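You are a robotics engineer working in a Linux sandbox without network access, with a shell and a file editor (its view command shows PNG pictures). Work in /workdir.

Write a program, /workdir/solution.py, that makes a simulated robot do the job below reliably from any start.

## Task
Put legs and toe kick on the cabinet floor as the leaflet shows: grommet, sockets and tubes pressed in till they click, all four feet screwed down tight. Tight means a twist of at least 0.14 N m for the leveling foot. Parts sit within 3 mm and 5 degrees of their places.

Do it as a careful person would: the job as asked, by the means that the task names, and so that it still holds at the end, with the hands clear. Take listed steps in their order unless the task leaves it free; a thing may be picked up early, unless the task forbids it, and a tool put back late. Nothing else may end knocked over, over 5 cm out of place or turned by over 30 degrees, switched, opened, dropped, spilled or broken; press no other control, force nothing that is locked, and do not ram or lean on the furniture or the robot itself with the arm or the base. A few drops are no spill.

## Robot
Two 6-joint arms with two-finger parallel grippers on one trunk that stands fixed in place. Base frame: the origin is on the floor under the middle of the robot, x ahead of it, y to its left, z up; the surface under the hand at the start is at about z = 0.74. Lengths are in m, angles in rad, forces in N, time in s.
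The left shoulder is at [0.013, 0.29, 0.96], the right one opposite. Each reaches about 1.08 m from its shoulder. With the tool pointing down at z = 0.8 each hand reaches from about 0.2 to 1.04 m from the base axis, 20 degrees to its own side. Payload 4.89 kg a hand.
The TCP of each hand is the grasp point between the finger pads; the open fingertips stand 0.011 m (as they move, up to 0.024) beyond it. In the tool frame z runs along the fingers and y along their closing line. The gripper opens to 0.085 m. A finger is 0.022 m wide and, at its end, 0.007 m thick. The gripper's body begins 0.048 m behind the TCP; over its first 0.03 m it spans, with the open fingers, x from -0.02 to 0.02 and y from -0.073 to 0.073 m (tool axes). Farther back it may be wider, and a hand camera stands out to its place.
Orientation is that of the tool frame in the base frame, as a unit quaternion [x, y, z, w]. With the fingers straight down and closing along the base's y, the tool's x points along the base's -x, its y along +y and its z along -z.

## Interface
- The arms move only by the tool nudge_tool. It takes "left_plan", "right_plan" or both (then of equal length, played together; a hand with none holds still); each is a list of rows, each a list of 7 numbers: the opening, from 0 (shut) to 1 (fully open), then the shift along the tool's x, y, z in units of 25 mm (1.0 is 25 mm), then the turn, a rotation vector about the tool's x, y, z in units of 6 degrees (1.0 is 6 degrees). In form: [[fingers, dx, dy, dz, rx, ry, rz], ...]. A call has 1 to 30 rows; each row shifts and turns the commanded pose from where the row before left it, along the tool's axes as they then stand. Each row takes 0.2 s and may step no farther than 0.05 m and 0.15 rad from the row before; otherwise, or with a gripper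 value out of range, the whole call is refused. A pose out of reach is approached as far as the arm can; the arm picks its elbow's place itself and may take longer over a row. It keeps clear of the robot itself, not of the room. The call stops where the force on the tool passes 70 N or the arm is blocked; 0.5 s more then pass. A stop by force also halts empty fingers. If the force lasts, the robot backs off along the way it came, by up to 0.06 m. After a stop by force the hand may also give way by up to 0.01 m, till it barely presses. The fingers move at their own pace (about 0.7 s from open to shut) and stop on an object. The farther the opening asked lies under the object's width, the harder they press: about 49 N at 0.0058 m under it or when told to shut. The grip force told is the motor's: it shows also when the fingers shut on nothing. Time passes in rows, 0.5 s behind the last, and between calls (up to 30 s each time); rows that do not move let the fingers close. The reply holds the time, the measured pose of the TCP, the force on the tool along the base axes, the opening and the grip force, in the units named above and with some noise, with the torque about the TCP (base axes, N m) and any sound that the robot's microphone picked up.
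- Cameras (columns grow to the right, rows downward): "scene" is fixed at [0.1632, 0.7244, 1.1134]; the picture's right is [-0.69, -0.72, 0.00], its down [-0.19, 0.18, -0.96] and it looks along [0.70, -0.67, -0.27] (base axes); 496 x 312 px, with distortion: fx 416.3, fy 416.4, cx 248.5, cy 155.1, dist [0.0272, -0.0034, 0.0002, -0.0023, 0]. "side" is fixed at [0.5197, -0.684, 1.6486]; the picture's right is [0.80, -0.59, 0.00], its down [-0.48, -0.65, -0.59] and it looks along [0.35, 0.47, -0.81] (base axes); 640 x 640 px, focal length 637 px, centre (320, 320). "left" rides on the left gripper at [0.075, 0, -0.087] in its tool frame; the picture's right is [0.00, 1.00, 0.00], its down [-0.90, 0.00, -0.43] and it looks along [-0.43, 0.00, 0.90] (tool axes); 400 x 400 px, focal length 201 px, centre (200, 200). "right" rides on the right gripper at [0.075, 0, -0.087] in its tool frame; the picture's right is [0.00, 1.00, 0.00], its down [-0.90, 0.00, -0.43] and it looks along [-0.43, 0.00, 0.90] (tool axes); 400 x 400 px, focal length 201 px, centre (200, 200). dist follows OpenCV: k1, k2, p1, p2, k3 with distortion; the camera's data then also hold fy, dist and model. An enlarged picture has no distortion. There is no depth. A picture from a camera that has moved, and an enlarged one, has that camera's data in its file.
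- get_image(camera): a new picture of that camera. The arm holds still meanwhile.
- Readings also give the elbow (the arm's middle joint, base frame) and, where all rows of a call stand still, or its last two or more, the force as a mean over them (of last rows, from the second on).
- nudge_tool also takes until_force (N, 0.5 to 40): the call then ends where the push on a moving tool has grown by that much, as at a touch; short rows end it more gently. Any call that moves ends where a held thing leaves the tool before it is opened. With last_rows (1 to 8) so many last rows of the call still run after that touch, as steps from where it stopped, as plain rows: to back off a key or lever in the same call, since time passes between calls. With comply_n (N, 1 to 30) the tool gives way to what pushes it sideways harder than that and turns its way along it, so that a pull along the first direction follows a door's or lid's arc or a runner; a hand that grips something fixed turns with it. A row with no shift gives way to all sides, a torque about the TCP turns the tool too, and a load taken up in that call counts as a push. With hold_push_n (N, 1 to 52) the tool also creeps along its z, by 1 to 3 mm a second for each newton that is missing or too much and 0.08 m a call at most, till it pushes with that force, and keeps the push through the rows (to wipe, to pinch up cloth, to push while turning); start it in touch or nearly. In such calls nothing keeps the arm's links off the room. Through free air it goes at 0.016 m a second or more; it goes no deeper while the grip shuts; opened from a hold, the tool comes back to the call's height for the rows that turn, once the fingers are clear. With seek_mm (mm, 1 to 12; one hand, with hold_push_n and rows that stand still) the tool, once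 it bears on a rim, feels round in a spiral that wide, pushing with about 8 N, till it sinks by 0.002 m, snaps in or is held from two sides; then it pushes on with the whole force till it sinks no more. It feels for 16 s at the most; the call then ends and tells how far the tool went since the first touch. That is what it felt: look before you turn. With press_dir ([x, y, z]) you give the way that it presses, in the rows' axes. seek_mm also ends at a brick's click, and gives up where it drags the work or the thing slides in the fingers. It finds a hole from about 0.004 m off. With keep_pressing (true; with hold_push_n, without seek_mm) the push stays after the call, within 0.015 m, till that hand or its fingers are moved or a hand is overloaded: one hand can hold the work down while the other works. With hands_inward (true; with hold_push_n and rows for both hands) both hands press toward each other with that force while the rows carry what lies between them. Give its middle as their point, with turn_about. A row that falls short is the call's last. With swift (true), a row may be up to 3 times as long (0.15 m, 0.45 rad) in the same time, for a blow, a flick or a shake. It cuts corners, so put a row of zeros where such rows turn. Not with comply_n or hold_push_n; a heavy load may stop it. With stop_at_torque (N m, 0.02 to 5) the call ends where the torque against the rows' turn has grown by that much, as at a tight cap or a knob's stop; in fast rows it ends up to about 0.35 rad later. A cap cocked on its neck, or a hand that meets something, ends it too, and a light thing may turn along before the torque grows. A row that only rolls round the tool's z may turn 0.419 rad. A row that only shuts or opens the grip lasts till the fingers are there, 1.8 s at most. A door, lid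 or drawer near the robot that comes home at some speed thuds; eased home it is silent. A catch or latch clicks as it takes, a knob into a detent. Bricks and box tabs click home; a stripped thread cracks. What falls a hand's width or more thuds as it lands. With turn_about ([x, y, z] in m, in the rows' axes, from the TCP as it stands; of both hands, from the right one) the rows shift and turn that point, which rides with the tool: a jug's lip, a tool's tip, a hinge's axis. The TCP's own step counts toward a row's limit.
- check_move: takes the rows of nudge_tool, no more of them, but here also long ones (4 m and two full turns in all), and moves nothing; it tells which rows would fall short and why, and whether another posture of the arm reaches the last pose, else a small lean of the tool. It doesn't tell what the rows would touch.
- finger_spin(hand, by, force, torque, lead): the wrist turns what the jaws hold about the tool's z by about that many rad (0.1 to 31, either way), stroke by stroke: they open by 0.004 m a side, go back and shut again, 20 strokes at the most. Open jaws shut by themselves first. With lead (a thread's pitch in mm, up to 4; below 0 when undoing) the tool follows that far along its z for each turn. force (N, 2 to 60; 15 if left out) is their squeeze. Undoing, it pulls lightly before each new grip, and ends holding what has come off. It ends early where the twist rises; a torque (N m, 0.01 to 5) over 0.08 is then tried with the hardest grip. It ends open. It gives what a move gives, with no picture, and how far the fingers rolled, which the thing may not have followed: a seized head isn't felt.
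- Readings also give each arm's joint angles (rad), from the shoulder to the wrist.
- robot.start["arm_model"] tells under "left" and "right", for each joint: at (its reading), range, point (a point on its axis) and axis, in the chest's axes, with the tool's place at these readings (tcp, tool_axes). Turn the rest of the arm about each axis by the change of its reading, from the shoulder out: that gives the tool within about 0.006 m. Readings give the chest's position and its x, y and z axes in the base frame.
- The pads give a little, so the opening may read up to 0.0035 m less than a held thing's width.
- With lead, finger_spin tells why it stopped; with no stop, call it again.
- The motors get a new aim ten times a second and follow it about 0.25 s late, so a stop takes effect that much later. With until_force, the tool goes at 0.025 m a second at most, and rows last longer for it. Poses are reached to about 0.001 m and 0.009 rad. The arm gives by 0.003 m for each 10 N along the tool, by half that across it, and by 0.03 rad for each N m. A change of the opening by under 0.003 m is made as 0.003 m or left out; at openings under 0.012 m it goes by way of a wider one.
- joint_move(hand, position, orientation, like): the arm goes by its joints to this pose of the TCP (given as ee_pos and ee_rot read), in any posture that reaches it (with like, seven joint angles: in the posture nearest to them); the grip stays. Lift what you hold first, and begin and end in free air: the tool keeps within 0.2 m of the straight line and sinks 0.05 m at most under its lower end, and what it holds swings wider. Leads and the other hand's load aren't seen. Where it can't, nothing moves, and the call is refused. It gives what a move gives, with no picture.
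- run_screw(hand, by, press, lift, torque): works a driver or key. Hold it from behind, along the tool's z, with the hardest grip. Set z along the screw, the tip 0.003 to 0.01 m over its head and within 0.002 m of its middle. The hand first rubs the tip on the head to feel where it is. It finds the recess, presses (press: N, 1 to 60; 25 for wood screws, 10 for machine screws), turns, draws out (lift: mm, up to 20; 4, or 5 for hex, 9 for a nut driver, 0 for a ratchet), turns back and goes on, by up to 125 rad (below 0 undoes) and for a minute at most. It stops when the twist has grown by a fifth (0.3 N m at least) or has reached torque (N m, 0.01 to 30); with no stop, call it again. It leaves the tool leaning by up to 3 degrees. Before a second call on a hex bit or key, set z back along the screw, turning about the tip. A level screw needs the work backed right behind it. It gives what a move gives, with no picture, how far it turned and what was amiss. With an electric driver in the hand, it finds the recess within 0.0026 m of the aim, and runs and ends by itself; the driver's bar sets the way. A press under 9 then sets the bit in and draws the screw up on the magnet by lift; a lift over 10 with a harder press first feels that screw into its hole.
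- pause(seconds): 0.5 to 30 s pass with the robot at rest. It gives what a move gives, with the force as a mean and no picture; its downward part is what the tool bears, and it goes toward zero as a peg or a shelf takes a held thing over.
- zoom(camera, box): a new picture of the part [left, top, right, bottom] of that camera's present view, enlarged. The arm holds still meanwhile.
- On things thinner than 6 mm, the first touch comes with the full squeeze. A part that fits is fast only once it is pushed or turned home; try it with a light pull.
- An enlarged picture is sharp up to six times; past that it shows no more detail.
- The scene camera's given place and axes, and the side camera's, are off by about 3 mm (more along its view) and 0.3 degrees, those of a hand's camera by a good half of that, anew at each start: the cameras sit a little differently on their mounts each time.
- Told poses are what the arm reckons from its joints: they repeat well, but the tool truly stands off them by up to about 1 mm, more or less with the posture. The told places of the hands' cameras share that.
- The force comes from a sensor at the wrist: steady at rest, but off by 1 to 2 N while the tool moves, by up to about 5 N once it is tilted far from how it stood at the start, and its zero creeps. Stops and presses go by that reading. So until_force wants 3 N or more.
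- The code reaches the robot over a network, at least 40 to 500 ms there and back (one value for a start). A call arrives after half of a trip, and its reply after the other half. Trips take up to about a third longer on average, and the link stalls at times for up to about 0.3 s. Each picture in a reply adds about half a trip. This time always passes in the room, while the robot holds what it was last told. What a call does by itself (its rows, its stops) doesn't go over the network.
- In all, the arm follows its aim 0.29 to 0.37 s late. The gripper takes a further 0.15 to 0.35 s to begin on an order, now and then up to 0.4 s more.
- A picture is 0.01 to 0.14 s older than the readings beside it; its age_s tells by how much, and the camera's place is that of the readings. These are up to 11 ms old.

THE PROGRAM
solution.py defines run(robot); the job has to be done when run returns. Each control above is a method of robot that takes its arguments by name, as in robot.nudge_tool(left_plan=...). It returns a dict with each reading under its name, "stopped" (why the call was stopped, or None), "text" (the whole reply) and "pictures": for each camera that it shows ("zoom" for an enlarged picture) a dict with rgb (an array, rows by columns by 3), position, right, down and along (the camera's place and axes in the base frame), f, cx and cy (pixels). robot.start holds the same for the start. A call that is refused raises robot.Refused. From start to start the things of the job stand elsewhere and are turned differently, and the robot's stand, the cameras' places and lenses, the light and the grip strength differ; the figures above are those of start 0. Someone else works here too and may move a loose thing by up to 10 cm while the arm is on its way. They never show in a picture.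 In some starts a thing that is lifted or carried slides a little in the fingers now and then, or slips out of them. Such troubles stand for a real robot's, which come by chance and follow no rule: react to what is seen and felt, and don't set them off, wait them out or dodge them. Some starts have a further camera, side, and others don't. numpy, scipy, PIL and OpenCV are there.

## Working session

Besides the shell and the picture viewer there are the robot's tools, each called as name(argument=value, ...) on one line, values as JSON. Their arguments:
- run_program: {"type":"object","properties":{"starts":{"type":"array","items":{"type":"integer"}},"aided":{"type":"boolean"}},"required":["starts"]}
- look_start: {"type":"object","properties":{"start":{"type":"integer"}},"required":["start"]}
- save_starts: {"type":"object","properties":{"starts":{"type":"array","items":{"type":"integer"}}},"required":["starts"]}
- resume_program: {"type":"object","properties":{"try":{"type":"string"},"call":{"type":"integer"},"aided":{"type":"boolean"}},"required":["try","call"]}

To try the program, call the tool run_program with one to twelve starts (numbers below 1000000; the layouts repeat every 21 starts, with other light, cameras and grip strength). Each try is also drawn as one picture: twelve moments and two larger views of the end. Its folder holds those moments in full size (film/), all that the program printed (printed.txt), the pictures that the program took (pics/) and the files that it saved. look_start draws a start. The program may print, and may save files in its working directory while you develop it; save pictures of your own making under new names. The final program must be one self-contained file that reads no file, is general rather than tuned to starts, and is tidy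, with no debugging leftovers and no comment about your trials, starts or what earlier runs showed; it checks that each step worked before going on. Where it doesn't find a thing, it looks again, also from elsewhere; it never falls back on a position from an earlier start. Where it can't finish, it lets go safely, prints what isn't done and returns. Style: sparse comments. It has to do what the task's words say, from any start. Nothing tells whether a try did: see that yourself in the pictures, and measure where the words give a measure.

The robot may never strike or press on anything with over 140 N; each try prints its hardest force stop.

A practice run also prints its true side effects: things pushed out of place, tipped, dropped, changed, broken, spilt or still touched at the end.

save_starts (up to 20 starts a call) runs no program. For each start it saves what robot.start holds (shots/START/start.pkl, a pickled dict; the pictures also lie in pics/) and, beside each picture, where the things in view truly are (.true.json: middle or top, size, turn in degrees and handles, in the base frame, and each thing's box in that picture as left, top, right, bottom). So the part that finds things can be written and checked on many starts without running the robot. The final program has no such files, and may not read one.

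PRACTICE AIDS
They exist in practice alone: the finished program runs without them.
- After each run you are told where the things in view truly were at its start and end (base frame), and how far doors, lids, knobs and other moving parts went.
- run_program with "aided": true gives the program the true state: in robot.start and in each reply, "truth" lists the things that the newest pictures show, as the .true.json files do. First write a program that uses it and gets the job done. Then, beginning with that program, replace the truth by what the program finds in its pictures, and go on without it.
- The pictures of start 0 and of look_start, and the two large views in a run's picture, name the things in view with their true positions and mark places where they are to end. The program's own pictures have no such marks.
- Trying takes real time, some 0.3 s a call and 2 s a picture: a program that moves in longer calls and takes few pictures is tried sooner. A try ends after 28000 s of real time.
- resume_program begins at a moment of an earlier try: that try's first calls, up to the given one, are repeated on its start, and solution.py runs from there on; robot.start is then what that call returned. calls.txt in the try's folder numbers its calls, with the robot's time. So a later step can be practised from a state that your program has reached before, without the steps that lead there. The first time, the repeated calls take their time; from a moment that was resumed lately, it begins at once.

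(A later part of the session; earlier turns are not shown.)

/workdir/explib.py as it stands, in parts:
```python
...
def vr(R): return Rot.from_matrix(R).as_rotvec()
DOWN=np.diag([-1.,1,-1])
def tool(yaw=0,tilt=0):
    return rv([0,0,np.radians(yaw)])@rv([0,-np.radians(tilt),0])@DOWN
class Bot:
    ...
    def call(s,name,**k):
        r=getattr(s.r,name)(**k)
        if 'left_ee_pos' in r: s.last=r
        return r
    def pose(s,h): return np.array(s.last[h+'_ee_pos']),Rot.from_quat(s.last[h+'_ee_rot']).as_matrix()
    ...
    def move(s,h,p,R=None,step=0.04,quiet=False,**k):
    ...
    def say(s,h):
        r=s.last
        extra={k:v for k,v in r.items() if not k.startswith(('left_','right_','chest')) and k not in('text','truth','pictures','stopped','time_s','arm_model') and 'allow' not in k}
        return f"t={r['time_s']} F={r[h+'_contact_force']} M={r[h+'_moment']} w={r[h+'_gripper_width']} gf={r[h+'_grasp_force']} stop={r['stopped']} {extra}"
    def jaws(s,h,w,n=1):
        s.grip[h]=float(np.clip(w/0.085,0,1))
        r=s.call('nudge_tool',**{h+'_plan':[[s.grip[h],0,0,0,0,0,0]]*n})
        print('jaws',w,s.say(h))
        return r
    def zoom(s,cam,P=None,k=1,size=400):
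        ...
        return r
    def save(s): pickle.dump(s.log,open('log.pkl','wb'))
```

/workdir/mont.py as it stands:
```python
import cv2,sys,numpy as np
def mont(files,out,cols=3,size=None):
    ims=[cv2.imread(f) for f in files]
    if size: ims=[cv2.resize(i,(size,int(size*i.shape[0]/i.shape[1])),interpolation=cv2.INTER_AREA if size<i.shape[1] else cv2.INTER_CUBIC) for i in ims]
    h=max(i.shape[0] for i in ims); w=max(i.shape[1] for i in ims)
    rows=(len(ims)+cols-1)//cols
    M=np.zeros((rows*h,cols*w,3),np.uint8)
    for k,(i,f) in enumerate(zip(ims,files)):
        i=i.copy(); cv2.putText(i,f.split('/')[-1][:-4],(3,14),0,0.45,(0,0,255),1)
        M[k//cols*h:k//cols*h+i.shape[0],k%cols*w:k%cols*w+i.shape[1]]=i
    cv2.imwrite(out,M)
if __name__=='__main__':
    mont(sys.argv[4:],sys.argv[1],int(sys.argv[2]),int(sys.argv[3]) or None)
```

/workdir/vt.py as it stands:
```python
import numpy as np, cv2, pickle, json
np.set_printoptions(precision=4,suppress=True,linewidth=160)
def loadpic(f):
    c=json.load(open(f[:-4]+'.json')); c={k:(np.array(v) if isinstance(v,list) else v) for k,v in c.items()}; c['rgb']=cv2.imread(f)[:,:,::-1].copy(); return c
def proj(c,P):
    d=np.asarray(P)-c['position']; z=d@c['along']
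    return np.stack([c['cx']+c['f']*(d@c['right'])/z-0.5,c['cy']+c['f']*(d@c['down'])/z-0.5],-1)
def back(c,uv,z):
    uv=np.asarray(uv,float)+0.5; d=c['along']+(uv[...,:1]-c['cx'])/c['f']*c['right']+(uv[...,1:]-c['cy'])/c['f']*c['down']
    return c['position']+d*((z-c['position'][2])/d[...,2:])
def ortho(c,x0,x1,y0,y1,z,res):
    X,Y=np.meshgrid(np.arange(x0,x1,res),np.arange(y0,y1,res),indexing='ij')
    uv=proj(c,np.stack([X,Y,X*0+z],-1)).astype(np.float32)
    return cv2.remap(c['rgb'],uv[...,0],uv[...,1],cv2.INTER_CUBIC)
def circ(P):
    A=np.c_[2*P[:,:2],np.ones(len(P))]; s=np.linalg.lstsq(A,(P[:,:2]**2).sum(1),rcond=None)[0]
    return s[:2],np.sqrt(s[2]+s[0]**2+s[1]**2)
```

View /workdir/view/a.png

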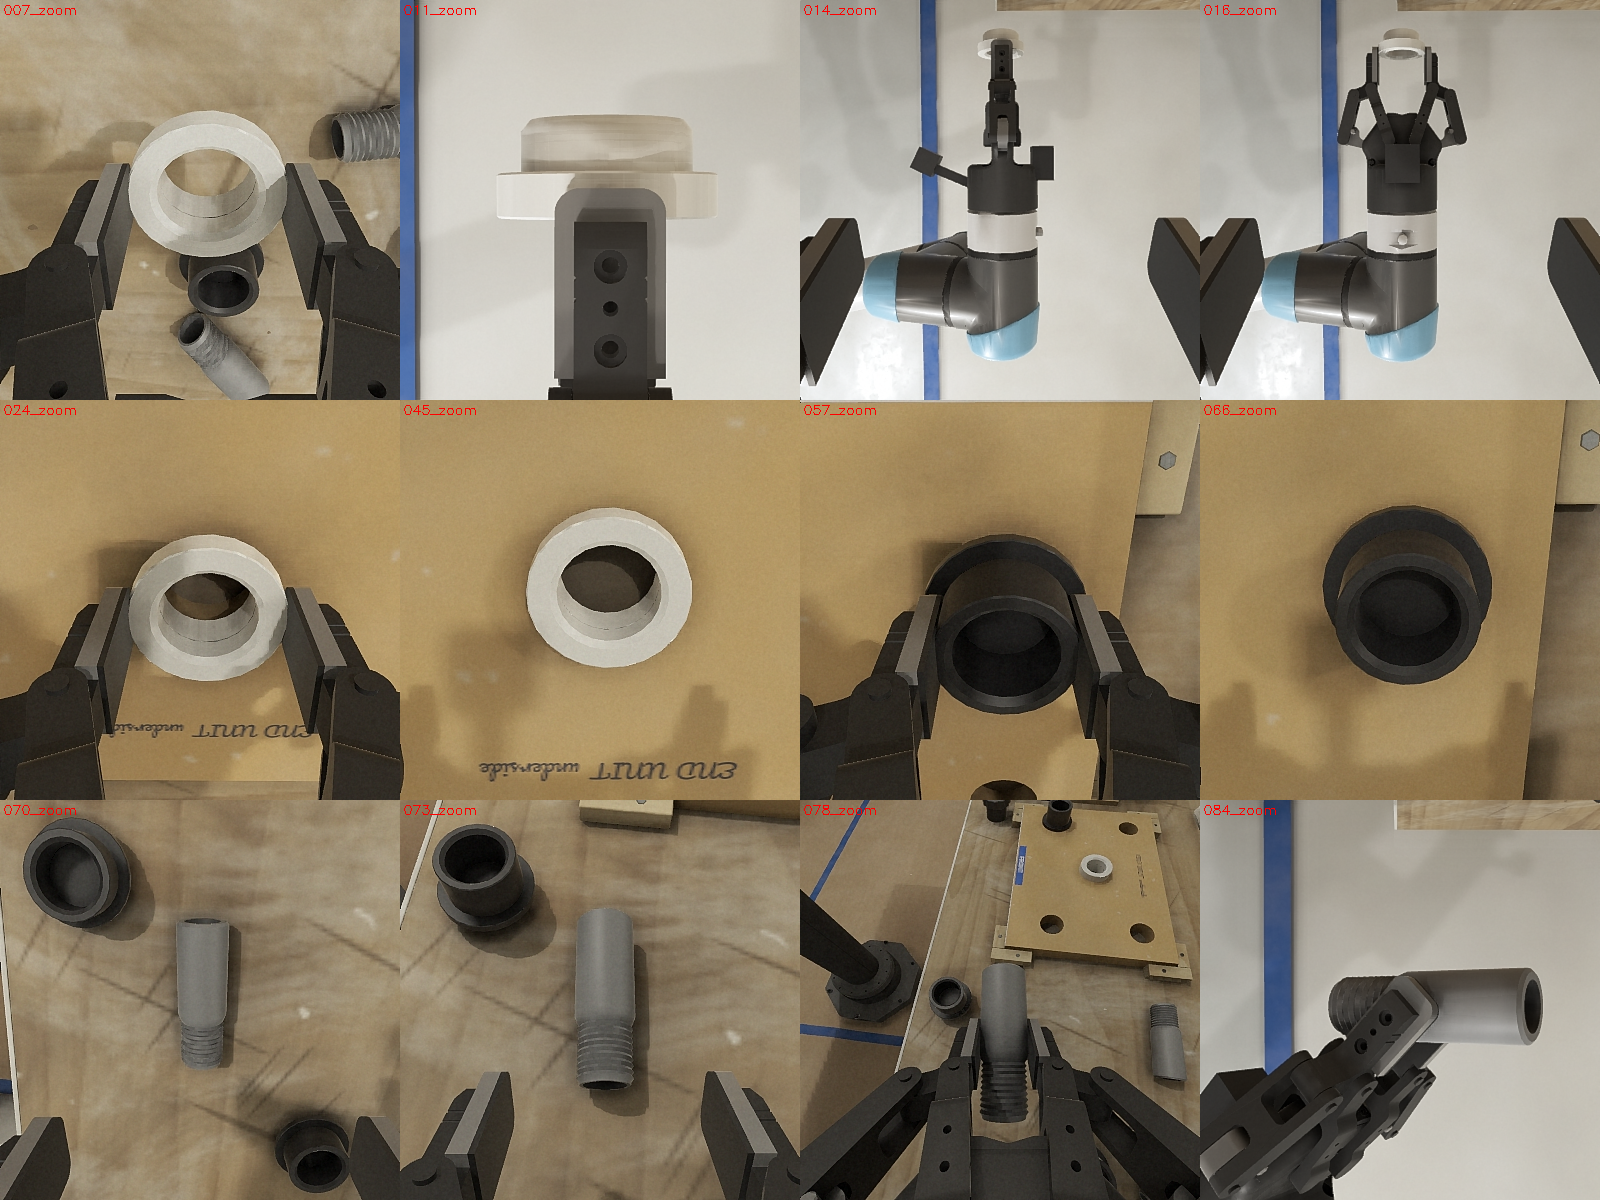

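```bash
cd /workdir; tail -3 runs/005_start0/calls.txt; cat > exp3.py <<'EOF'
def tr(b,name,p):
    r=b.call('pause',seconds=0.5)
    T=[t for t in r['truth'] if t['name']==name]
    t=min(T,key=lambda t:np.linalg.norm(np.array(t['centre'])-p)); print('  TRUE',t['centre'],t['yaw'],t['tilt'],t['foot_top_z'])
def down(b,h,dz,n=1,**k):
    p,R0=b.pose(h)
    r=b.call('nudge_tool',**{h+'_plan':[[b.grip[h],*(R0.T@[0,0,-dz/n/0.025]).tolist(),0,0,0]]*n},**k)
    print('   ',b.pose(h)[0],b.say(h)); return r
def run(robot):
    b=Bot(robot); b.grip['right']=0
    R=tool(30,45); H=np.array([0.7685,0.065,0.785]); z=R[:,2]
    G=H+[0,0,0.044]-0.016*z
    b.move('right',[0.7,-0.1,1.0],tool(-60,0)); b.move('right',G+[0,0,0.06],R); b.move('right',G+[0,0,0.006],R)
    b.zoom('right',H,2); b.zoom('scene',H,6); tr(b,'leg tube',H)
    down(b,'right',0.035,12,until_force=5); tr(b,'leg tube',H)
    r=b.call('nudge_tool',right_plan=[[0,0,0,0,0,0,0]]*5,hold_push_n=15,press_dir=(R.T@[0,0,-1]).tolist()); print(b.pose('right')[0],b.say('right')); tr(b,'leg tube',H)
    r=b.call('nudge_tool',right_plan=[[0,0,0,0,0,0,0]]*10,hold_push_n=50,press_dir=(R.T@[0,0,-1]).tolist()); print(b.pose('right')[0],b.say('right')); tr(b,'leg tube',H)
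    print(b.pose('right')[0],b.say('right'))
    b.zoom('right',H,2); b.zoom('scene',H,6)
    for i in range(3): down(b,'right',-0.008)
    b.jaws('right',0.06); print(b.pose('right')[0])
    b.move('right',G-0.08*z+[0,0,0.03],R); b.move('right',[0.7,-0.3,1.0],tool(0)); tr(b,'leg tube',H)
    F=np.array([0.652,0.103,0.776])
    b.move('left',[0.652,0.103,0.95],tool(0)); b.move('left',F+[0,0,0.08],tool(0)); b.zoom('left',F,3); b.move('left',F+[0,0,0.010],tool(0)); b.jaws('left',0); b.move('left',F+[0,0,0.2],tool(0)); b.zoom('left',F+[0,0,0.19],2)
    b.move('left',[0.6,0.12,1.02],tool(0)); b.move('right',[0.6,0.0,1.03],tool(90,64.5)); b.zoom('right',[0.6,0.12,0.995],5)
    b.move('right',[0.6,0.03,0.97],tool(90,90)); b.zoom('right',[0.6,0.12,0.98],4)
    b.move('right',[0.6,-0.15,1.0],tool(90,64.5)); b.move('right',[0.7,-0.3,1.0],tool(0))
    b.move('left',H+[0,0,0.15],tool(0)); b.move('left',H+[0,0,0.118],tool(0)); b.zoom('scene',H+[0,0,0.06],6); tr(b,'leveling foot',H)
    down(b,'left',0.03,10,until_force=4); tr(b,'leveling foot',H); b.zoom('scene',H+[0,0,0.06],6)
    b.save()
EOF
cat explib.py exp3.py > solution.py
```

```text
67 100.3 s zoom
68 104.0 s nudge_tool
69 105.1 s pause
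```

resume_program(try="005_start0", call=69, aided=true)

```text
start 0: the program crashed; ended at 113 s after 4 calls; force stops 0; side effects: cl leg2 is still touched; picture: runs/006_start0/film.png
truly, at the start (base frame, m): toe kick board middle [0.805, 0.221, 0.785], turned 0.0 degrees; pipe grommet middle [0.695, -0.471, 0.751], turned 176.0 degrees; leg socket middle [0.644, -0.297, 0.759], turned -22.0 degrees; leg socket middle [1.062, -0.386, 0.759], turned 106.0 degrees; leg socket middle [0.802, -0.317, 0.759], turned 146.0 degrees; leg socket middle [0.811, -0.46, 0.759], turned 140.0 degrees; leg tube middle [1.019, -0.507, 0.755], turned 105.0 degrees; leg tube middle [0.717, -0.356, 0.755], turned -83.0 degrees; leg tube middle [0.911, -0.456, 0.755], turned -147.0 degrees; leg tube middle [0.912, -0.318, 0.755], turned 87.0 degrees; leveling foot middle [0.875, 0.453, 0.758], turned -41.0 degrees; leveling foot middle [0.652, 0.103, 0.758], turned -12.0 degrees; leveling foot middle [0.846, 0.313, 0.758], turned 47.0 degrees; leveling foot middle [0.746, 0.402, 0.758], turned -103.0 degrees; slotted rest middle [0.805, 0.195, 0.754], turned 0.0 degrees; cabinet floor panel middle [0.825, -0.05, 0.749], turned -90.0 degrees
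truly, at the end (base frame, m): toe kick board middle [0.805, 0.221, 0.785], turned 0.0 degrees; pipe grommet middle [0.834, -0.05, 0.757], turned 176.0 degrees; leg socket middle [0.644, -0.297, 0.759], turned -22.0 degrees; leg socket middle [1.062, -0.386, 0.759], turned 106.0 degrees; leg socket middle [0.769, 0.065, 0.766], turned 145.0 degrees; leg socket middle [0.811, -0.46, 0.759], turned 140.0 degrees; leg tube middle [1.019, -0.507, 0.755], turned 105.0 degrees; leg tube middle [0.77, 0.065, 0.836], turned -138.0 degrees; leg tube middle [0.911, -0.456, 0.755], turned -147.0 degrees; leg tube middle [0.912, -0.318, 0.755], turned 87.0 degrees; leveling foot middle [0.875, 0.453, 0.758], turned -41.0 degrees; leveling foot middle [0.652, 0.103, 0.758], turned -12.0 degrees; leveling foot middle [0.846, 0.313, 0.758], turned 47.0 degrees; leveling foot middle [0.746, 0.402, 0.758], turned -103.0 degrees; cabinet floor panel middle [0.824, -0.05, 0.749], turned -90.0 degrees; slotted rest middle [0.805, 0.195, 0.754], turned 0.0 degrees
move right [ 0.7 -0.1  1. ] err mm [ 0.1 -0.3  0.2] deg [-0.1   0.06 -0.16] t=108.5 F=[-0.4, -0.1, -1.1] M=[0.0, -0.05, -0.01] w=0.0293 gf=49.1 stop=None {}
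move right [0.7587 0.0593 0.9003] err mm [ 0.1  0.2 -0.6] deg [-0.06 -0.18 -0.06] t=112.0 F=[1.6, -1.6, 1.4] M=[0.11, 0.32, 0.24] w=0.0293 gf=49.1 stop=None {}
move right [0.7587 0.0593 0.8463] err mm [0.6 0.3 0.4] deg [-0.02 -0.17 -0.16] t=113.2 F=[2.5, -1.2, 1.1] M=[0.09, 0.41, 0.27] w=0.0293 gf=48.8 stop=None {}
Traceback (most recent call last):
  File "solution.py", line 71, in run
    b.zoom('right',H,2); b.zoom('scene',H,6); tr(b,'leg tube',H)
                         ~~~~~~^^^^^^^^^^^^^
  File "solution.py", line 50, in zoom
    c=s.r.start['pictures'][cam]; d=np.array(P)-c['position']; H,W=c['rgb'].shape[:2]
      ~~~~~~~~~~~~~~~~~~~~~^^^^^
KeyError: 'scene'
```

```bash
cd /workdir; python3 - <<'EOF'
s=open('explib.py').read()
s=s.replace("c=s.r.start['pictures'][cam]; d=","c=s.fixed(cam); d=")
s=s.replace("    def save(s)","    def fixed(s,cam):\n        if not hasattr(s,'fx'): s.fx={}\n        if cam not in s.fx: s.fx[cam]=s.call('get_image',camera=cam)['pictures'][cam]\n        return s.fx[cam]\n    def save(s)")
open('explib.py','w').write(s)
EOF
cat explib.py exp3.py > solution.py
```

```text
(no output)
```

resume_program(try="005_start0", call=69, aided=true)

```text
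start 0: the program ran to its end; ended at 168 s after 43 calls; force stops 0; side effects: cl foot2 is still touched; picture: runs/007_start0/film.png
truly, at the start (base frame, m): toe kick board middle [0.805, 0.221, 0.785], turned 0.0 degrees; pipe grommet middle [0.695, -0.471, 0.751], turned 176.0 degrees; leg socket middle [0.644, -0.297, 0.759], turned -22.0 degrees; leg socket middle [1.062, -0.386, 0.759], turned 106.0 degrees; leg socket middle [0.802, -0.317, 0.759], turned 146.0 degrees; leg socket middle [0.811, -0.46, 0.759], turned 140.0 degrees; leg tube middle [1.019, -0.507, 0.755], turned 105.0 degrees; leg tube middle [0.717, -0.356, 0.755], turned -83.0 degrees; leg tube middle [0.911, -0.456, 0.755], turned -147.0 degrees; leg tube middle [0.912, -0.318, 0.755], turned 87.0 degrees; leveling foot middle [0.875, 0.453, 0.758], turned -41.0 degrees; leveling foot middle [0.652, 0.103, 0.758], turned -12.0 degrees; leveling foot middle [0.846, 0.313, 0.758], turned 47.0 degrees; leveling foot middle [0.746, 0.402, 0.758], turned -103.0 degrees; slotted rest middle [0.805, 0.195, 0.754], turned 0.0 degrees; cabinet floor panel middle [0.825, -0.05, 0.749], turned -90.0 degrees
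truly, at the end (base frame, m): toe kick board middle [0.805, 0.221, 0.785], turned 0.0 degrees; pipe grommet middle [0.834, -0.051, 0.757], turned 176.0 degrees; leg socket middle [0.644, -0.297, 0.759], turned -22.0 degrees; leg socket middle [1.062, -0.386, 0.759], turned 106.0 degrees; leg socket middle [0.769, 0.064, 0.766], turned 145.0 degrees; leg socket middle [0.811, -0.46, 0.759], turned 140.0 degrees; leg tube middle [1.019, -0.507, 0.755], turned 105.0 degrees; leg tube middle [0.769, 0.065, 0.807], turned -140.0 degrees; leg tube middle [0.911, -0.456, 0.755], turned -147.0 degrees; leg tube middle [0.912, -0.318, 0.755], turned 87.0 degrees; leveling foot middle [0.875, 0.453, 0.758], turned -41.0 degrees; leveling foot middle [0.769, 0.065, 0.857], turned -13.0 degrees; leveling foot middle [0.846, 0.313, 0.758], turned 47.0 degrees; leveling foot middle [0.746, 0.402, 0.758], turned -103.0 degrees; cabinet floor panel middle [0.824, -0.051, 0.749], turned -90.0 degrees; slotted rest middle [0.805, 0.195, 0.754], turned 0.0 degrees
7] deg [-0.23 -0.23 -0.11] t=136.2 F=[-0.2, -0.3, -0.5] M=[0.04, -0.01, -0.01] w=0.0595 gf=0.0 stop=None {}
  TRUE [0.769, 0.065, 0.807] -140.0 0 [0.763, 0.851]
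move left [0.652 0.103 0.95 ] err mm [-0.7 -0.8  0.2] deg [ 0.23 -0.11 -0.11] t=139.6 F=[-0.1, 0.0, -0.3] M=[-0.03, 0.02, 0.0] w=0.0853 gf=0.1 stop=None {}
move left [0.652 0.103 0.856] err mm [-0.1 -0.2  0.5] deg [-0.34  0.11 -0.11] t=141.0 F=[-0.4, -0.2, 0.5] M=[0.01, -0.04, 0.01] w=0.0853 gf=0.2 stop=None {}
move left [0.652 0.103 0.786] err mm [ 0.3 -0.5 -0.5] deg [0.11 0.   0.46] t=142.4 F=[-0.7, -0.3, 0.1] M=[0.03, -0.09, -0.02] w=0.0853 gf=0.0 stop=None {}
jaws 0 t=145.1 F=[-0.2, -0.3, 0.3] M=[0.03, -0.01, -0.01] w=0.0527 gf=48.2 stop=None {}
move left [0.652 0.103 0.976] err mm [-0.5  0.6  0.1] deg [ 0.   -0.11 -0.11] t=146.9 F=[-0.3, -0.4, -0.6] M=[0.03, -0.03, -0.02] w=0.0527 gf=49.0 stop=None {}
move left [0.6  0.12 1.02] err mm [ 0.7 -0.5  0.2] deg [ 0.   -0.23 -0.11] t=148.3 F=[0.4, -0.3, -0.6] M=[0.02, 0.08, -0.01] w=0.0527 gf=49.0 stop=None {}
move right [0.6  0.   1.03] err mm [-0.6 -0.8  1.2] deg [0.21 0.3  0.28] t=151.9 F=[1.2, -2.8, 1.7] M=[-0.02, 0.12, 0.15] w=0.0595 gf=0.1 stop=None {}
move right [0.6  0.03 0.97] err mm [-0.6  0.7 -0.4] deg [-0.11 -0.11 -0.23] t=153.9 F=[1.7, -2.4, 3.5] M=[-0.48, 0.05, 0.26] w=0.0595 gf=0.0 stop=None {}
move right [ 0.6  -0.15  1.  ] err mm [ 0.3 -0.5  0.4] deg [ 0.21 -0.06  0.25] t=156.4 F=[1.3, -2.2, 1.9] M=[-0.09, 0.13, 0.15] w=0.0595 gf=0.0 stop=None {}
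move right [ 0.7 -0.3  1. ] err mm [-0.2  0.   0.2] deg [ 0.    0.   -0.11] t=160.1 F=[0.2, -0.4, -0.2] M=[0.05, 0.05, -0.01] w=0.0595 gf=0.1 stop=None {}
move left [0.7685 0.065  0.935 ] err mm [-0.3 -0.5 -0.8] deg [ 0.23  0.34 -0.11] t=161.9 F=[-0.1, -0.2, -0.2] M=[0.01, 0.0, -0.02] w=0.0527 gf=48.4 stop=None {}
move left [0.7685 0.065  0.903 ] err mm [-0.1  0.6 -0.2] deg [-0.34 -0.23 -0.11] t=162.9 F=[-0.4, 0.1, 0.1] M=[-0.01, -0.04, -0.02] w=0.0527 gf=48.6 stop=None {}
  TRUE [0.768, 0.065, 0.875] -13.0 1 [0.857, 0.894]
    [0.7689 0.065  0.8847] t=166.5 F=[-0.1, 0.3, 0.7] M=[0.11, 0.01, 0.0] w=0.0527 gf=48.2 stop=stopped in row 8 (left hand): the force on the tool changed by as much as was asked; the commanded pose now lies on the row's line, as far along as the tool got {'stopped in row 8 (left hand)': "the force on the tool changed by as much as was asked; the commanded pose now lies on the row's line, as far along as the tool got"}
  TRUE [0.769, 0.065, 0.857] -13.0 0 [0.839, 0.875]
```

```bash
cd /workdir; D=$(ls -d runs/* | tail -1); echo $D; python3 mont.py view/a.png 4 0 $D/pics/*_zoom.png; sed -n 3,20p $D/printed.txt | cut -c1-320; tail -2 $D/calls.txt
```

```text
runs/007_start0
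move right [0.7587 0.0593 0.8463] err mm [ 0.6  0.2 -0.2] deg [-0.16 -0.05 -0.22] t=113.2 F=[2.5, -0.9, 1.2] M=[0.05, 0.41, 0.23] w=0.0293 gf=48.8 stop=None {}
  TRUE [0.769, 0.065, 0.835] -140.0 0 [0.791, 0.88]
    [0.7593 0.0597 0.8196] t=118.0 F=[1.0, -1.2, 2.9] M=[0.06, 0.3, 0.18] w=0.0293 gf=48.6 stop=stopped in row 12 (right hand): the force on the tool changed by as much as was asked; the commanded pose now lies on the row's line, as far along as the tool got {'stopped in row 12 (right hand)': "the force on the tool cha
  TRUE [0.769, 0.065, 0.809] -140.0 0 [0.765, 0.853]
[0.759  0.0598 0.8193] t=121.0 F=[-0.3, -1.7, 15.7] M=[0.05, 0.32, 0.15] w=0.0293 gf=48.6 stop=None {}
  TRUE [0.769, 0.065, 0.808] -140.0 1 [0.764, 0.853]
[0.7585 0.0596 0.8166] t=125.2 F=[-3.0, -4.1, 49.2] M=[0.29, 0.04, -0.02] w=0.0293 gf=48.7 stop=None {'heard': 'snap'}
  TRUE [0.769, 0.065, 0.807] -139.0 0 [0.763, 0.851]
[0.7586 0.0596 0.8164] t=126.3 F=[-3.2, -4.2, 49.3] M=[0.31, -0.01, -0.02] w=0.0293 gf=48.5 stop=None {}
    [0.7587 0.0597 0.8164] t=127.7 F=[-1.5, -3.0, 35.4] M=[0.29, -0.05, -0.04] w=0.0293 gf=48.8 stop=None {}
    [0.7589 0.0598 0.8165] t=128.7 F=[-0.4, -1.8, 21.9] M=[0.22, -0.03, -0.09] w=0.0293 gf=49.0 stop=None {}
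    [0.7592 0.0599 0.8164] t=129.7 F=[1.4, -1.1, 8.4] M=[0.16, 0.1, -0.04] w=0.0293 gf=48.8 stop=None {}
jaws 0.06 t=131.8 F=[2.6, -1.6, 1.9] M=[0.08, 0.45, 0.3] w=0.0595 gf=0.0 stop=None {}
[0.7592 0.0599 0.8164]
move right [0.7097 0.0311 0.9269] err mm [ 2.1  0.3 -2.3] deg [-0.2   0.97  0.78] t=133.4 F=[2.0, -1.2, 1.5] M=[0.08, 0.36, 0.2] w=0.0595 gf=0.0 stop=None {}
move right [ 0.7 -0.3  1. ] err mm [0.  0.2 0.7] deg [-0.23 -0.23 -0.11] t=136.2 F=[-0.2, -0.3, -0.5] M=[0.04, -0.01, -0.01] w=0.0595 gf=0.0 stop=None {}
  TRUE [0.769, 0.065, 0.807] -140.0 0 [0.763, 0.851]
move left [0.652 0.103 0.95 ] err mm [-0.7 -0.8  0.2] deg [ 0.23 -0.11 -0.11] t=139.6 F=[-0.1, 0.0, -0.3] M=[-0.03, 0.02, 0.0] w=0.0853 gf=0.1 stop=None {}
111 167.7 s pause
112 167.8 s zoom
```

View /workdir/view/a.png

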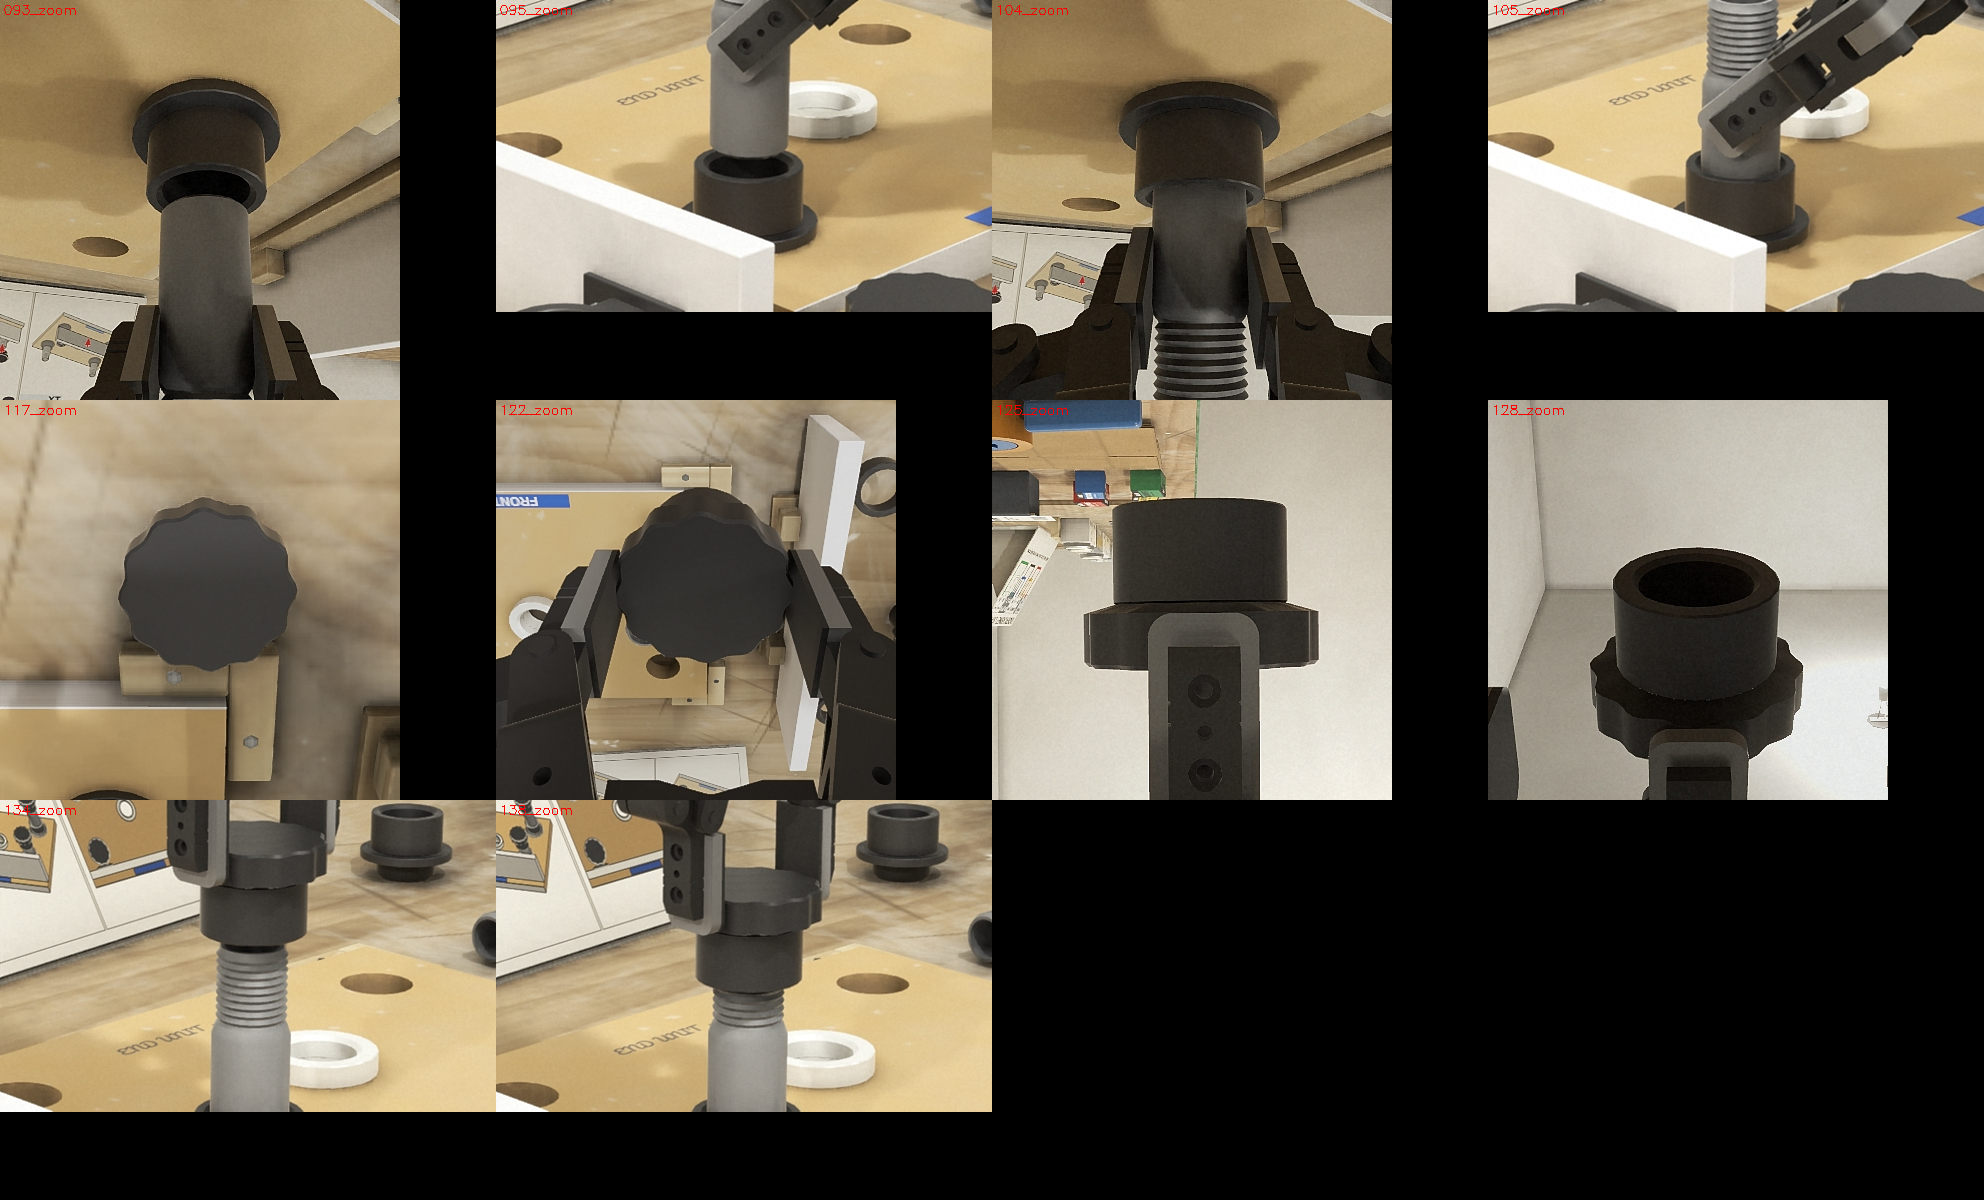

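```bash
cd /workdir; cat > exp4.py <<'EOF'
def tr(b,name,p):
    r=b.call('pause',seconds=0.5)
    T=[t for t in r['truth'] if t['name']==name]
    t=min(T,key=lambda t:np.linalg.norm(np.array(t['centre'])-p)); print('  TRUE',t['centre'],t['yaw'],t['tilt'],t['foot_top_z'],r['left_moment'])
def run(robot):
    b=Bot(robot); b.grip['left']=0
    H=np.array([0.7685,0.065,0.785])
    b.zoom('scene',H+[0,0,0.06],6)
    b.jaws('left',0.064); tr(b,'leveling foot',H)
    for i in range(7):
        r=b.call('finger_spin',hand='left',by=6.28,force=20,lead=3.0,torque=0.25)
        print(b.pose('left')[0],b.say('left')); tr(b,'leveling foot',H)
        if i==0: print(r['text'])
        if r['stopped']: break
    b.zoom('scene',H+[0,0,0.06],6)
    b.jaws('left',0.0)
    for i in range(25):
        r=b.call('nudge_tool',left_plan=[[0,0,0,0,0,0,0.2]]); print(np.degrees(vr(b.pose('left')[1]@DOWN.T))[2].round(2),b.say('left'))
        if 'heard' in r: break
    tr(b,'leveling foot',H)
    b.save()
EOF
cat explib.py exp4.py > solution.py
```

```text
(no output)
```

resume_program(try="007_start0", call=112, aided=true)

```text
start 0: the program ran to its end; ended at 309 s after 38 calls; force stops 0; side effects: cl foot2 is still touched; picture: runs/008_start0/film.png
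truly, at the start (base frame, m): toe kick board middle [0.805, 0.221, 0.785], turned 0.0 degrees; pipe grommet middle [0.695, -0.471, 0.751], turned 176.0 degrees; leg socket middle [0.644, -0.297, 0.759], turned -22.0 degrees; leg socket middle [1.062, -0.386, 0.759], turned 106.0 degrees; leg socket middle [0.802, -0.317, 0.759], turned 146.0 degrees; leg socket middle [0.811, -0.46, 0.759], turned 140.0 degrees; leg tube middle [1.019, -0.507, 0.755], turned 105.0 degrees; leg tube middle [0.717, -0.356, 0.755], turned -83.0 degrees; leg tube middle [0.911, -0.456, 0.755], turned -147.0 degrees; leg tube middle [0.912, -0.318, 0.755], turned 87.0 degrees; leveling foot middle [0.875, 0.453, 0.758], turned -41.0 degrees; leveling foot middle [0.652, 0.103, 0.758], turned -12.0 degrees; leveling foot middle [0.846, 0.313, 0.758], turned 47.0 degrees; leveling foot middle [0.746, 0.402, 0.758], turned -103.0 degrees; slotted rest middle [0.805, 0.195, 0.754], turned 0.0 degrees; cabinet floor panel middle [0.825, -0.05, 0.749], turned -90.0 degrees
truly, at the end (base frame, m): toe kick board middle [0.805, 0.221, 0.785], turned 0.0 degrees; pipe grommet middle [0.834, -0.05, 0.757], turned 176.0 degrees; leg socket middle [0.644, -0.297, 0.759], turned -22.0 degrees; leg socket middle [1.062, -0.386, 0.759], turned 106.0 degrees; leg socket middle [0.77, 0.065, 0.766], turned 145.0 degrees; leg socket middle [0.811, -0.46, 0.759], turned 140.0 degrees; leg tube middle [1.019, -0.507, 0.755], turned 105.0 degrees; leg tube middle [0.77, 0.065, 0.807], turned -140.0 degrees; leg tube middle [0.911, -0.456, 0.755], turned -147.0 degrees; leg tube middle [0.912, -0.318, 0.755], turned 87.0 degrees; leveling foot middle [0.875, 0.453, 0.758], turned -41.0 degrees; leveling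 foot middle [0.77, 0.065, 0.848], turned -13.0 degrees; leveling foot middle [0.846, 0.313, 0.758], turned 47.0 degrees; leveling foot middle [0.746, 0.402, 0.758], turned -103.0 degrees; cabinet floor panel middle [0.825, -0.05, 0.749], turned -90.0 degrees; slotted rest middle [0.805, 0.195, 0.754], turned 0.0 degrees
.769  0.0655 0.879 ] t=278.5 F=[-0.4, 0.0, 0.2] M=[0.0, -0.05, 0.0] w=0.0648 gf=0.1 stop=the twist at the wrist rose to the torque asked for {'fingers rolled': 6.109, 'strokes': 5}
  TRUE [0.769, 0.065, 0.848] -12.0 0 [0.83, 0.866] [-0.01, -0.04, 0.0]
jaws 0.0 t=282.1 F=[-0.1, 0.4, 0.4] M=[-0.04, -0.01, 0.0] w=0.0525 gf=49.2 stop=None {}
1.95 t=283.2 F=[-0.2, 0.5, 0.2] M=[-0.05, 0.0, 0.24] w=0.0525 gf=48.4 stop=None {}
1.83 t=284.2 F=[0.1, 0.2, 0.5] M=[-0.03, 0.0, 0.82] w=0.0525 gf=49.0 stop=None {}
1.26 t=285.2 F=[2.3, 1.3, 0.4] M=[-0.01, 0.01, 1.3] w=0.0525 gf=48.4 stop=None {}
0.46 t=286.2 F=[1.6, 1.7, 0.3] M=[0.04, -0.01, 1.56] w=0.0525 gf=49.2 stop=None {}
-0.34 t=287.2 F=[1.9, 1.8, 1.0] M=[0.03, 0.02, 1.72] w=0.0525 gf=48.9 stop=None {}
-1.26 t=288.2 F=[1.4, 1.6, 0.1] M=[0.07, -0.05, 1.82] w=0.0527 gf=49.1 stop=None {}
-2.41 t=289.2 F=[1.0, 1.3, 0.3] M=[0.1, -0.03, 1.93] w=0.0527 gf=48.8 stop=None {}
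-3.44 t=290.2 F=[1.4, 2.1, 0.6] M=[0.22, -0.06, 2.0] w=0.0532 gf=48.8 stop=None {}
-5.16 t=291.3 F=[-1.6, 3.3, 1.5] M=[0.14, 0.08, 1.68] w=0.0532 gf=49.2 stop=None {}
-6.54 t=292.3 F=[-1.6, 2.2, 0.9] M=[0.22, 0.03, 1.65] w=0.0535 gf=48.8 stop=None {}
-7.8 t=293.3 F=[-1.0, 2.5, 0.4] M=[0.18, 0.08, 1.58] w=0.0535 gf=49.1 stop=None {}
-9.29 t=294.3 F=[-1.3, 2.7, 0.7] M=[0.05, 0.04, 1.54] w=0.054 gf=49.0 stop=None {}
-10.21 t=295.3 F=[-1.3, 4.4, 0.3] M=[0.18, 0.04, 1.48] w=0.054 gf=49.2 stop=None {}
-11.82 t=296.3 F=[-1.3, 2.4, 1.1] M=[0.19, 0.06, 1.4] w=0.054 gf=48.8 stop=None {}
-12.97 t=297.3 F=[-1.2, 4.6, 1.5] M=[0.09, 0.0, 1.35] w=0.054 gf=49.0 stop=None {}
-14.36 t=298.3 F=[-0.8, 2.9, 0.9] M=[0.13, 0.05, 1.3] w=0.054 gf=49.3 stop=None {}
-15.74 t=299.3 F=[-2.0, 3.6, 1.2] M=[0.15, 0.06, 1.21] w=0.054 gf=49.0 stop=None {}
-17.02 t=300.4 F=[-0.7, 4.6, 1.0] M=[0.14, -0.04, 1.14] w=0.054 gf=49.2 stop=None {}
-18.3 t=301.5 F=[-0.3, 4.8, 1.2] M=[0.11, -0.01, 1.09] w=0.0535 gf=49.1 stop=None {}
-19.58 t=302.5 F=[-0.9, 4.6, 0.8] M=[0.1, 0.01, 1.01] w=0.0535 gf=49.0 stop=None {}
-20.98 t=303.6 F=[0.2, 4.3, 0.7] M=[0.2, 0.04, 0.87] w=0.0535 gf=48.6 stop=None {}
-22.01 t=304.6 F=[-0.3, 4.9, 0.8] M=[0.18, 0.01, 0.91] w=0.0532 gf=48.9 stop=None {}
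-24.12 t=305.6 F=[-0.2, 5.1, 0.9] M=[0.19, 0.0, 0.59] w=0.0527 gf=48.8 stop=None {}
-25.07 t=306.6 F=[-0.1, 5.2, 1.0] M=[0.19, -0.03, 0.62] w=0.0527 gf=49.4 stop=None {}
-26.13 t=307.6 F=[-0.7, 6.0, 1.3] M=[0.17, 0.06, 0.65] w=0.0525 gf=48.8 stop=None {}
  TRUE [0.77, 0.065, 0.848] -13.0 0 [0.83, 0.866] [0.19, 0.04, 0.63]
```

```bash
cd /workdir; D=$(ls -d runs/* | tail -1); echo $D; python3 mont.py view/a.png 4 0 $D/pics/*_zoom.png; grep -v '^left_\|^right_\|^chest' $D/printed.txt | cut -c1-620 | head -32; tail -2 $D/calls.txt
```

```text
runs/008_start0
jaws 0.064 t=169.7 F=[0.0, -0.2, -0.4] M=[0.02, 0.02, 0.0] w=0.064 gf=0.1 stop=None {}
  TRUE [0.768, 0.065, 0.857] -13.0 0 [0.839, 0.875] [0.03, 0.0, -0.01]
[0.7685 0.0652 0.8825] t=201.5 F=[-0.9, -0.1, -0.2] M=[0.0, -0.1, 0.01] w=0.0653 gf=0.1 stop=None {'fingers rolled': 6.283, 'strokes': 4}
  TRUE [0.768, 0.065, 0.854] -13.0 0 [0.836, 0.872] [0.06, -0.1, 0.0]
time_s: 201.5
fingers rolled: 6.283
strokes: 4
[0.768  0.0654 0.8806] t=236.8 F=[-0.5, 0.1, 0.2] M=[-0.02, -0.05, 0.0] w=0.0648 gf=0.0 stop=None {'fingers rolled': 6.283, 'strokes': 4}
  TRUE [0.768, 0.065, 0.851] -13.0 0 [0.833, 0.869] [0.04, -0.01, 0.0]
[0.769  0.0655 0.879 ] t=278.5 F=[-0.4, 0.0, 0.2] M=[0.0, -0.05, 0.0] w=0.0648 gf=0.1 stop=the twist at the wrist rose to the torque asked for {'fingers rolled': 6.109, 'strokes': 5}
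  TRUE [0.769, 0.065, 0.848] -12.0 0 [0.83, 0.866] [-0.01, -0.04, 0.0]
jaws 0.0 t=282.1 F=[-0.1, 0.4, 0.4] M=[-0.04, -0.01, 0.0] w=0.0525 gf=49.2 stop=None {}
1.95 t=283.2 F=[-0.2, 0.5, 0.2] M=[-0.05, 0.0, 0.24] w=0.0525 gf=48.4 stop=None {}
1.83 t=284.2 F=[0.1, 0.2, 0.5] M=[-0.03, 0.0, 0.82] w=0.0525 gf=49.0 stop=None {}
1.26 t=285.2 F=[2.3, 1.3, 0.4] M=[-0.01, 0.01, 1.3] w=0.0525 gf=48.4 stop=None {}
0.46 t=286.2 F=[1.6, 1.7, 0.3] M=[0.04, -0.01, 1.56] w=0.0525 gf=49.2 stop=None {}
-0.34 t=287.2 F=[1.9, 1.8, 1.0] M=[0.03, 0.02, 1.72] w=0.0525 gf=48.9 stop=None {}
-1.26 t=288.2 F=[1.4, 1.6, 0.1] M=[0.07, -0.05, 1.82] w=0.0527 gf=49.1 stop=None {}
-2.41 t=289.2 F=[1.0, 1.3, 0.3] M=[0.1, -0.03, 1.93] w=0.0527 gf=48.8 stop=None {}
-3.44 t=290.2 F=[1.4, 2.1, 0.6] M=[0.22, -0.06, 2.0] w=0.0532 gf=48.8 stop=None {}
-5.16 t=291.3 F=[-1.6, 3.3, 1.5] M=[0.14, 0.08, 1.68] w=0.0532 gf=49.2 stop=None {}
-6.54 t=292.3 F=[-1.6, 2.2, 0.9] M=[0.22, 0.03, 1.65] w=0.0535 gf=48.8 stop=None {}
-7.8 t=293.3 F=[-1.0, 2.5, 0.4] M=[0.18, 0.08, 1.58] w=0.0535 gf=49.1 stop=None {}
-9.29 t=294.3 F=[-1.3, 2.7, 0.7] M=[0.05, 0.04, 1.54] w=0.054 gf=49.0 stop=None {}
-10.21 t=295.3 F=[-1.3, 4.4, 0.3] M=[0.18, 0.04, 1.48] w=0.054 gf=49.2 stop=None {}
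-11.82 t=296.3 F=[-1.3, 2.4, 1.1] M=[0.19, 0.06, 1.4] w=0.054 gf=48.8 stop=None {}
-12.97 t=297.3 F=[-1.2, 4.6, 1.5] M=[0.09, 0.0, 1.35] w=0.054 gf=49.0 stop=None {}
-14.36 t=298.3 F=[-0.8, 2.9, 0.9] M=[0.13, 0.05, 1.3] w=0.054 gf=49.3 stop=None {}
-15.74 t=299.3 F=[-2.0, 3.6, 1.2] M=[0.15, 0.06, 1.21] w=0.054 gf=49.0 stop=None {}
-17.02 t=300.4 F=[-0.7, 4.6, 1.0] M=[0.14, -0.04, 1.14] w=0.054 gf=49.2 stop=None {}
-18.3 t=301.5 F=[-0.3, 4.8, 1.2] M=[0.11, -0.01, 1.09] w=0.0535 gf=49.1 stop=None {}
-19.58 t=302.5 F=[-0.9, 4.6, 0.8] M=[0.1, 0.01, 1.01] w=0.0535 gf=49.0 stop=None {}
149 307.6 s nudge_tool
150 308.8 s pause
```

```bash
cd /workdir; python3 -c "
from vt import *
from scipy.spatial.transform import Rotation as Rot
ims=[]
for s in range(8):
    d=pickle.load(open(f'shots/{s}/start.pkl','rb'))
    for h in ('left','right'):
        c=d['pictures'][h]; R=np.array(d['arm_model'][h]['tool_axes']); R2=Rot.from_quat(d[h+'_ee_rot']).as_matrix()
        print(s,h,R2.T@(c['position']-d[h+'_ee_pos']),R2.T@c['along'],R2.T@c['right'], np.array(d['arm_model'][h]['tcp'])+d['chest position']-d[h+'_ee_pos'])
ims=[]
for s in range(21):
    d=pickle.load(open(f'shots/{s}/start.pkl','rb'))
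    c=d['pictures']['side']
    o=ortho(c,0.55,1.4,-0.85,0.85,0.745,0.0036)[::-1,::-1,::-1].copy()
    for x in np.arange(0.6,1.4,0.1): cv2.line(o,(0,int((1.4-x)/0.0036)),(500,int((1.4-x)/0.0036)),(0,0,255) if abs(x-1)<0.01 else (255,0,0),1)
    for y in np.arange(-0.8,0.85,0.2): cv2.line(o,(int((0.85-y)/0.0036),0),(int((0.85-y)/0.0036),500),(0,0,255) if abs(y)<0.01 else (255,0,0),1)
    cv2.putText(o,str(s),(5,25),0,0.8,(0,255,0),2); ims.append(o)
ims+= [ims[0]*0]*3
cv2.imwrite('view/a.png',np.vstack([np.hstack(ims[i*4:i*4+4]) for i in range(6)]))
"
```

```text
0 left [ 0.0753 -0.0008 -0.0866] [-0.4311  0.0006  0.9023] [ 0.001   1.     -0.0001] [0.     0.0001 0.    ]
0 right [ 0.0747 -0.0006 -0.0879] [-0.4297 -0.0008  0.9029] [0.0011 1.     0.0014] [0.0001 0.0001 0.0001]
1 left [ 0.0747  0.0006 -0.0865] [-0.4303  0.0004  0.9027] [-0.0004  1.     -0.0007] [ 0.0001 -0.0001 -0.    ]
1 right [ 0.0754  0.001  -0.0877] [-0.4306  0.0005  0.9025] [ 0.0001  1.     -0.0004] [0.0002 0.0003 0.    ]
2 left [ 0.0744 -0.0008 -0.0866] [-0.4298 -0.0004  0.903 ] [0.0002 1.     0.0005] [ 0.0001 -0.0002  0.    ]
2 right [ 0.074  -0.0003 -0.0878] [-0.4302 -0.0002  0.9028] [-0.0002  1.      0.0002] [ 0.0003 -0.0001 -0.0002]
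3 left [ 0.0764  0.     -0.0864] [-0.4306  0.0003  0.9025] [0.0007 1.     0.    ] [-0.0001  0.     -0.0003]
3 right [ 0.0763 -0.0002 -0.088 ] [-0.4301 -0.001   0.9029] [-0.0013  1.      0.0005] [ 0.0002  0.     -0.0003]
4 left [ 0.0749 -0.0012 -0.0867] [-0.4296  0.0012  0.9031] [0.0029 1.     0.0001] [0.0001 0.0002 0.    ]
4 right [ 0.0747 -0.0011 -0.0879] [-0.4305  0.002   0.9026] [ 0.0027  1.     -0.0009] [ 0.0002  0.     -0.0001]
5 left [ 0.0746  0.0009 -0.0868] [-0.4286  0.0001  0.9035] [-0.0016  1.     -0.0009] [0.0002 0.0001 0.0001]
5 right [ 0.0749  0.0013 -0.0878] [-0.4288 -0.0006  0.9034] [-0.0008  1.      0.0002] [ 0.0003 -0.0001  0.    ]
6 left [ 0.0742  0.0009 -0.0867] [-0.4312 -0.0014  0.9023] [-0.0006  1.      0.0012] [-0.0001  0.0005  0.0001]
6 right [ 0.0748  0.001  -0.0879] [-0.4317 -0.0012  0.902 ] [-0.0008  1.      0.0009] [0.0003 0.0001 0.0002]
7 left [ 0.0743 -0.0005 -0.0867] [-0.4316  0.0011  0.9021] [0.0024 1.     0.    ] [0.0002 0.0003 0.    ]
7 right [ 0.0737 -0.0002 -0.0883] [-0.43    0.0004  0.9029] [0.0023 1.     0.0007] [0.0004 0.0001 0.0001]
```

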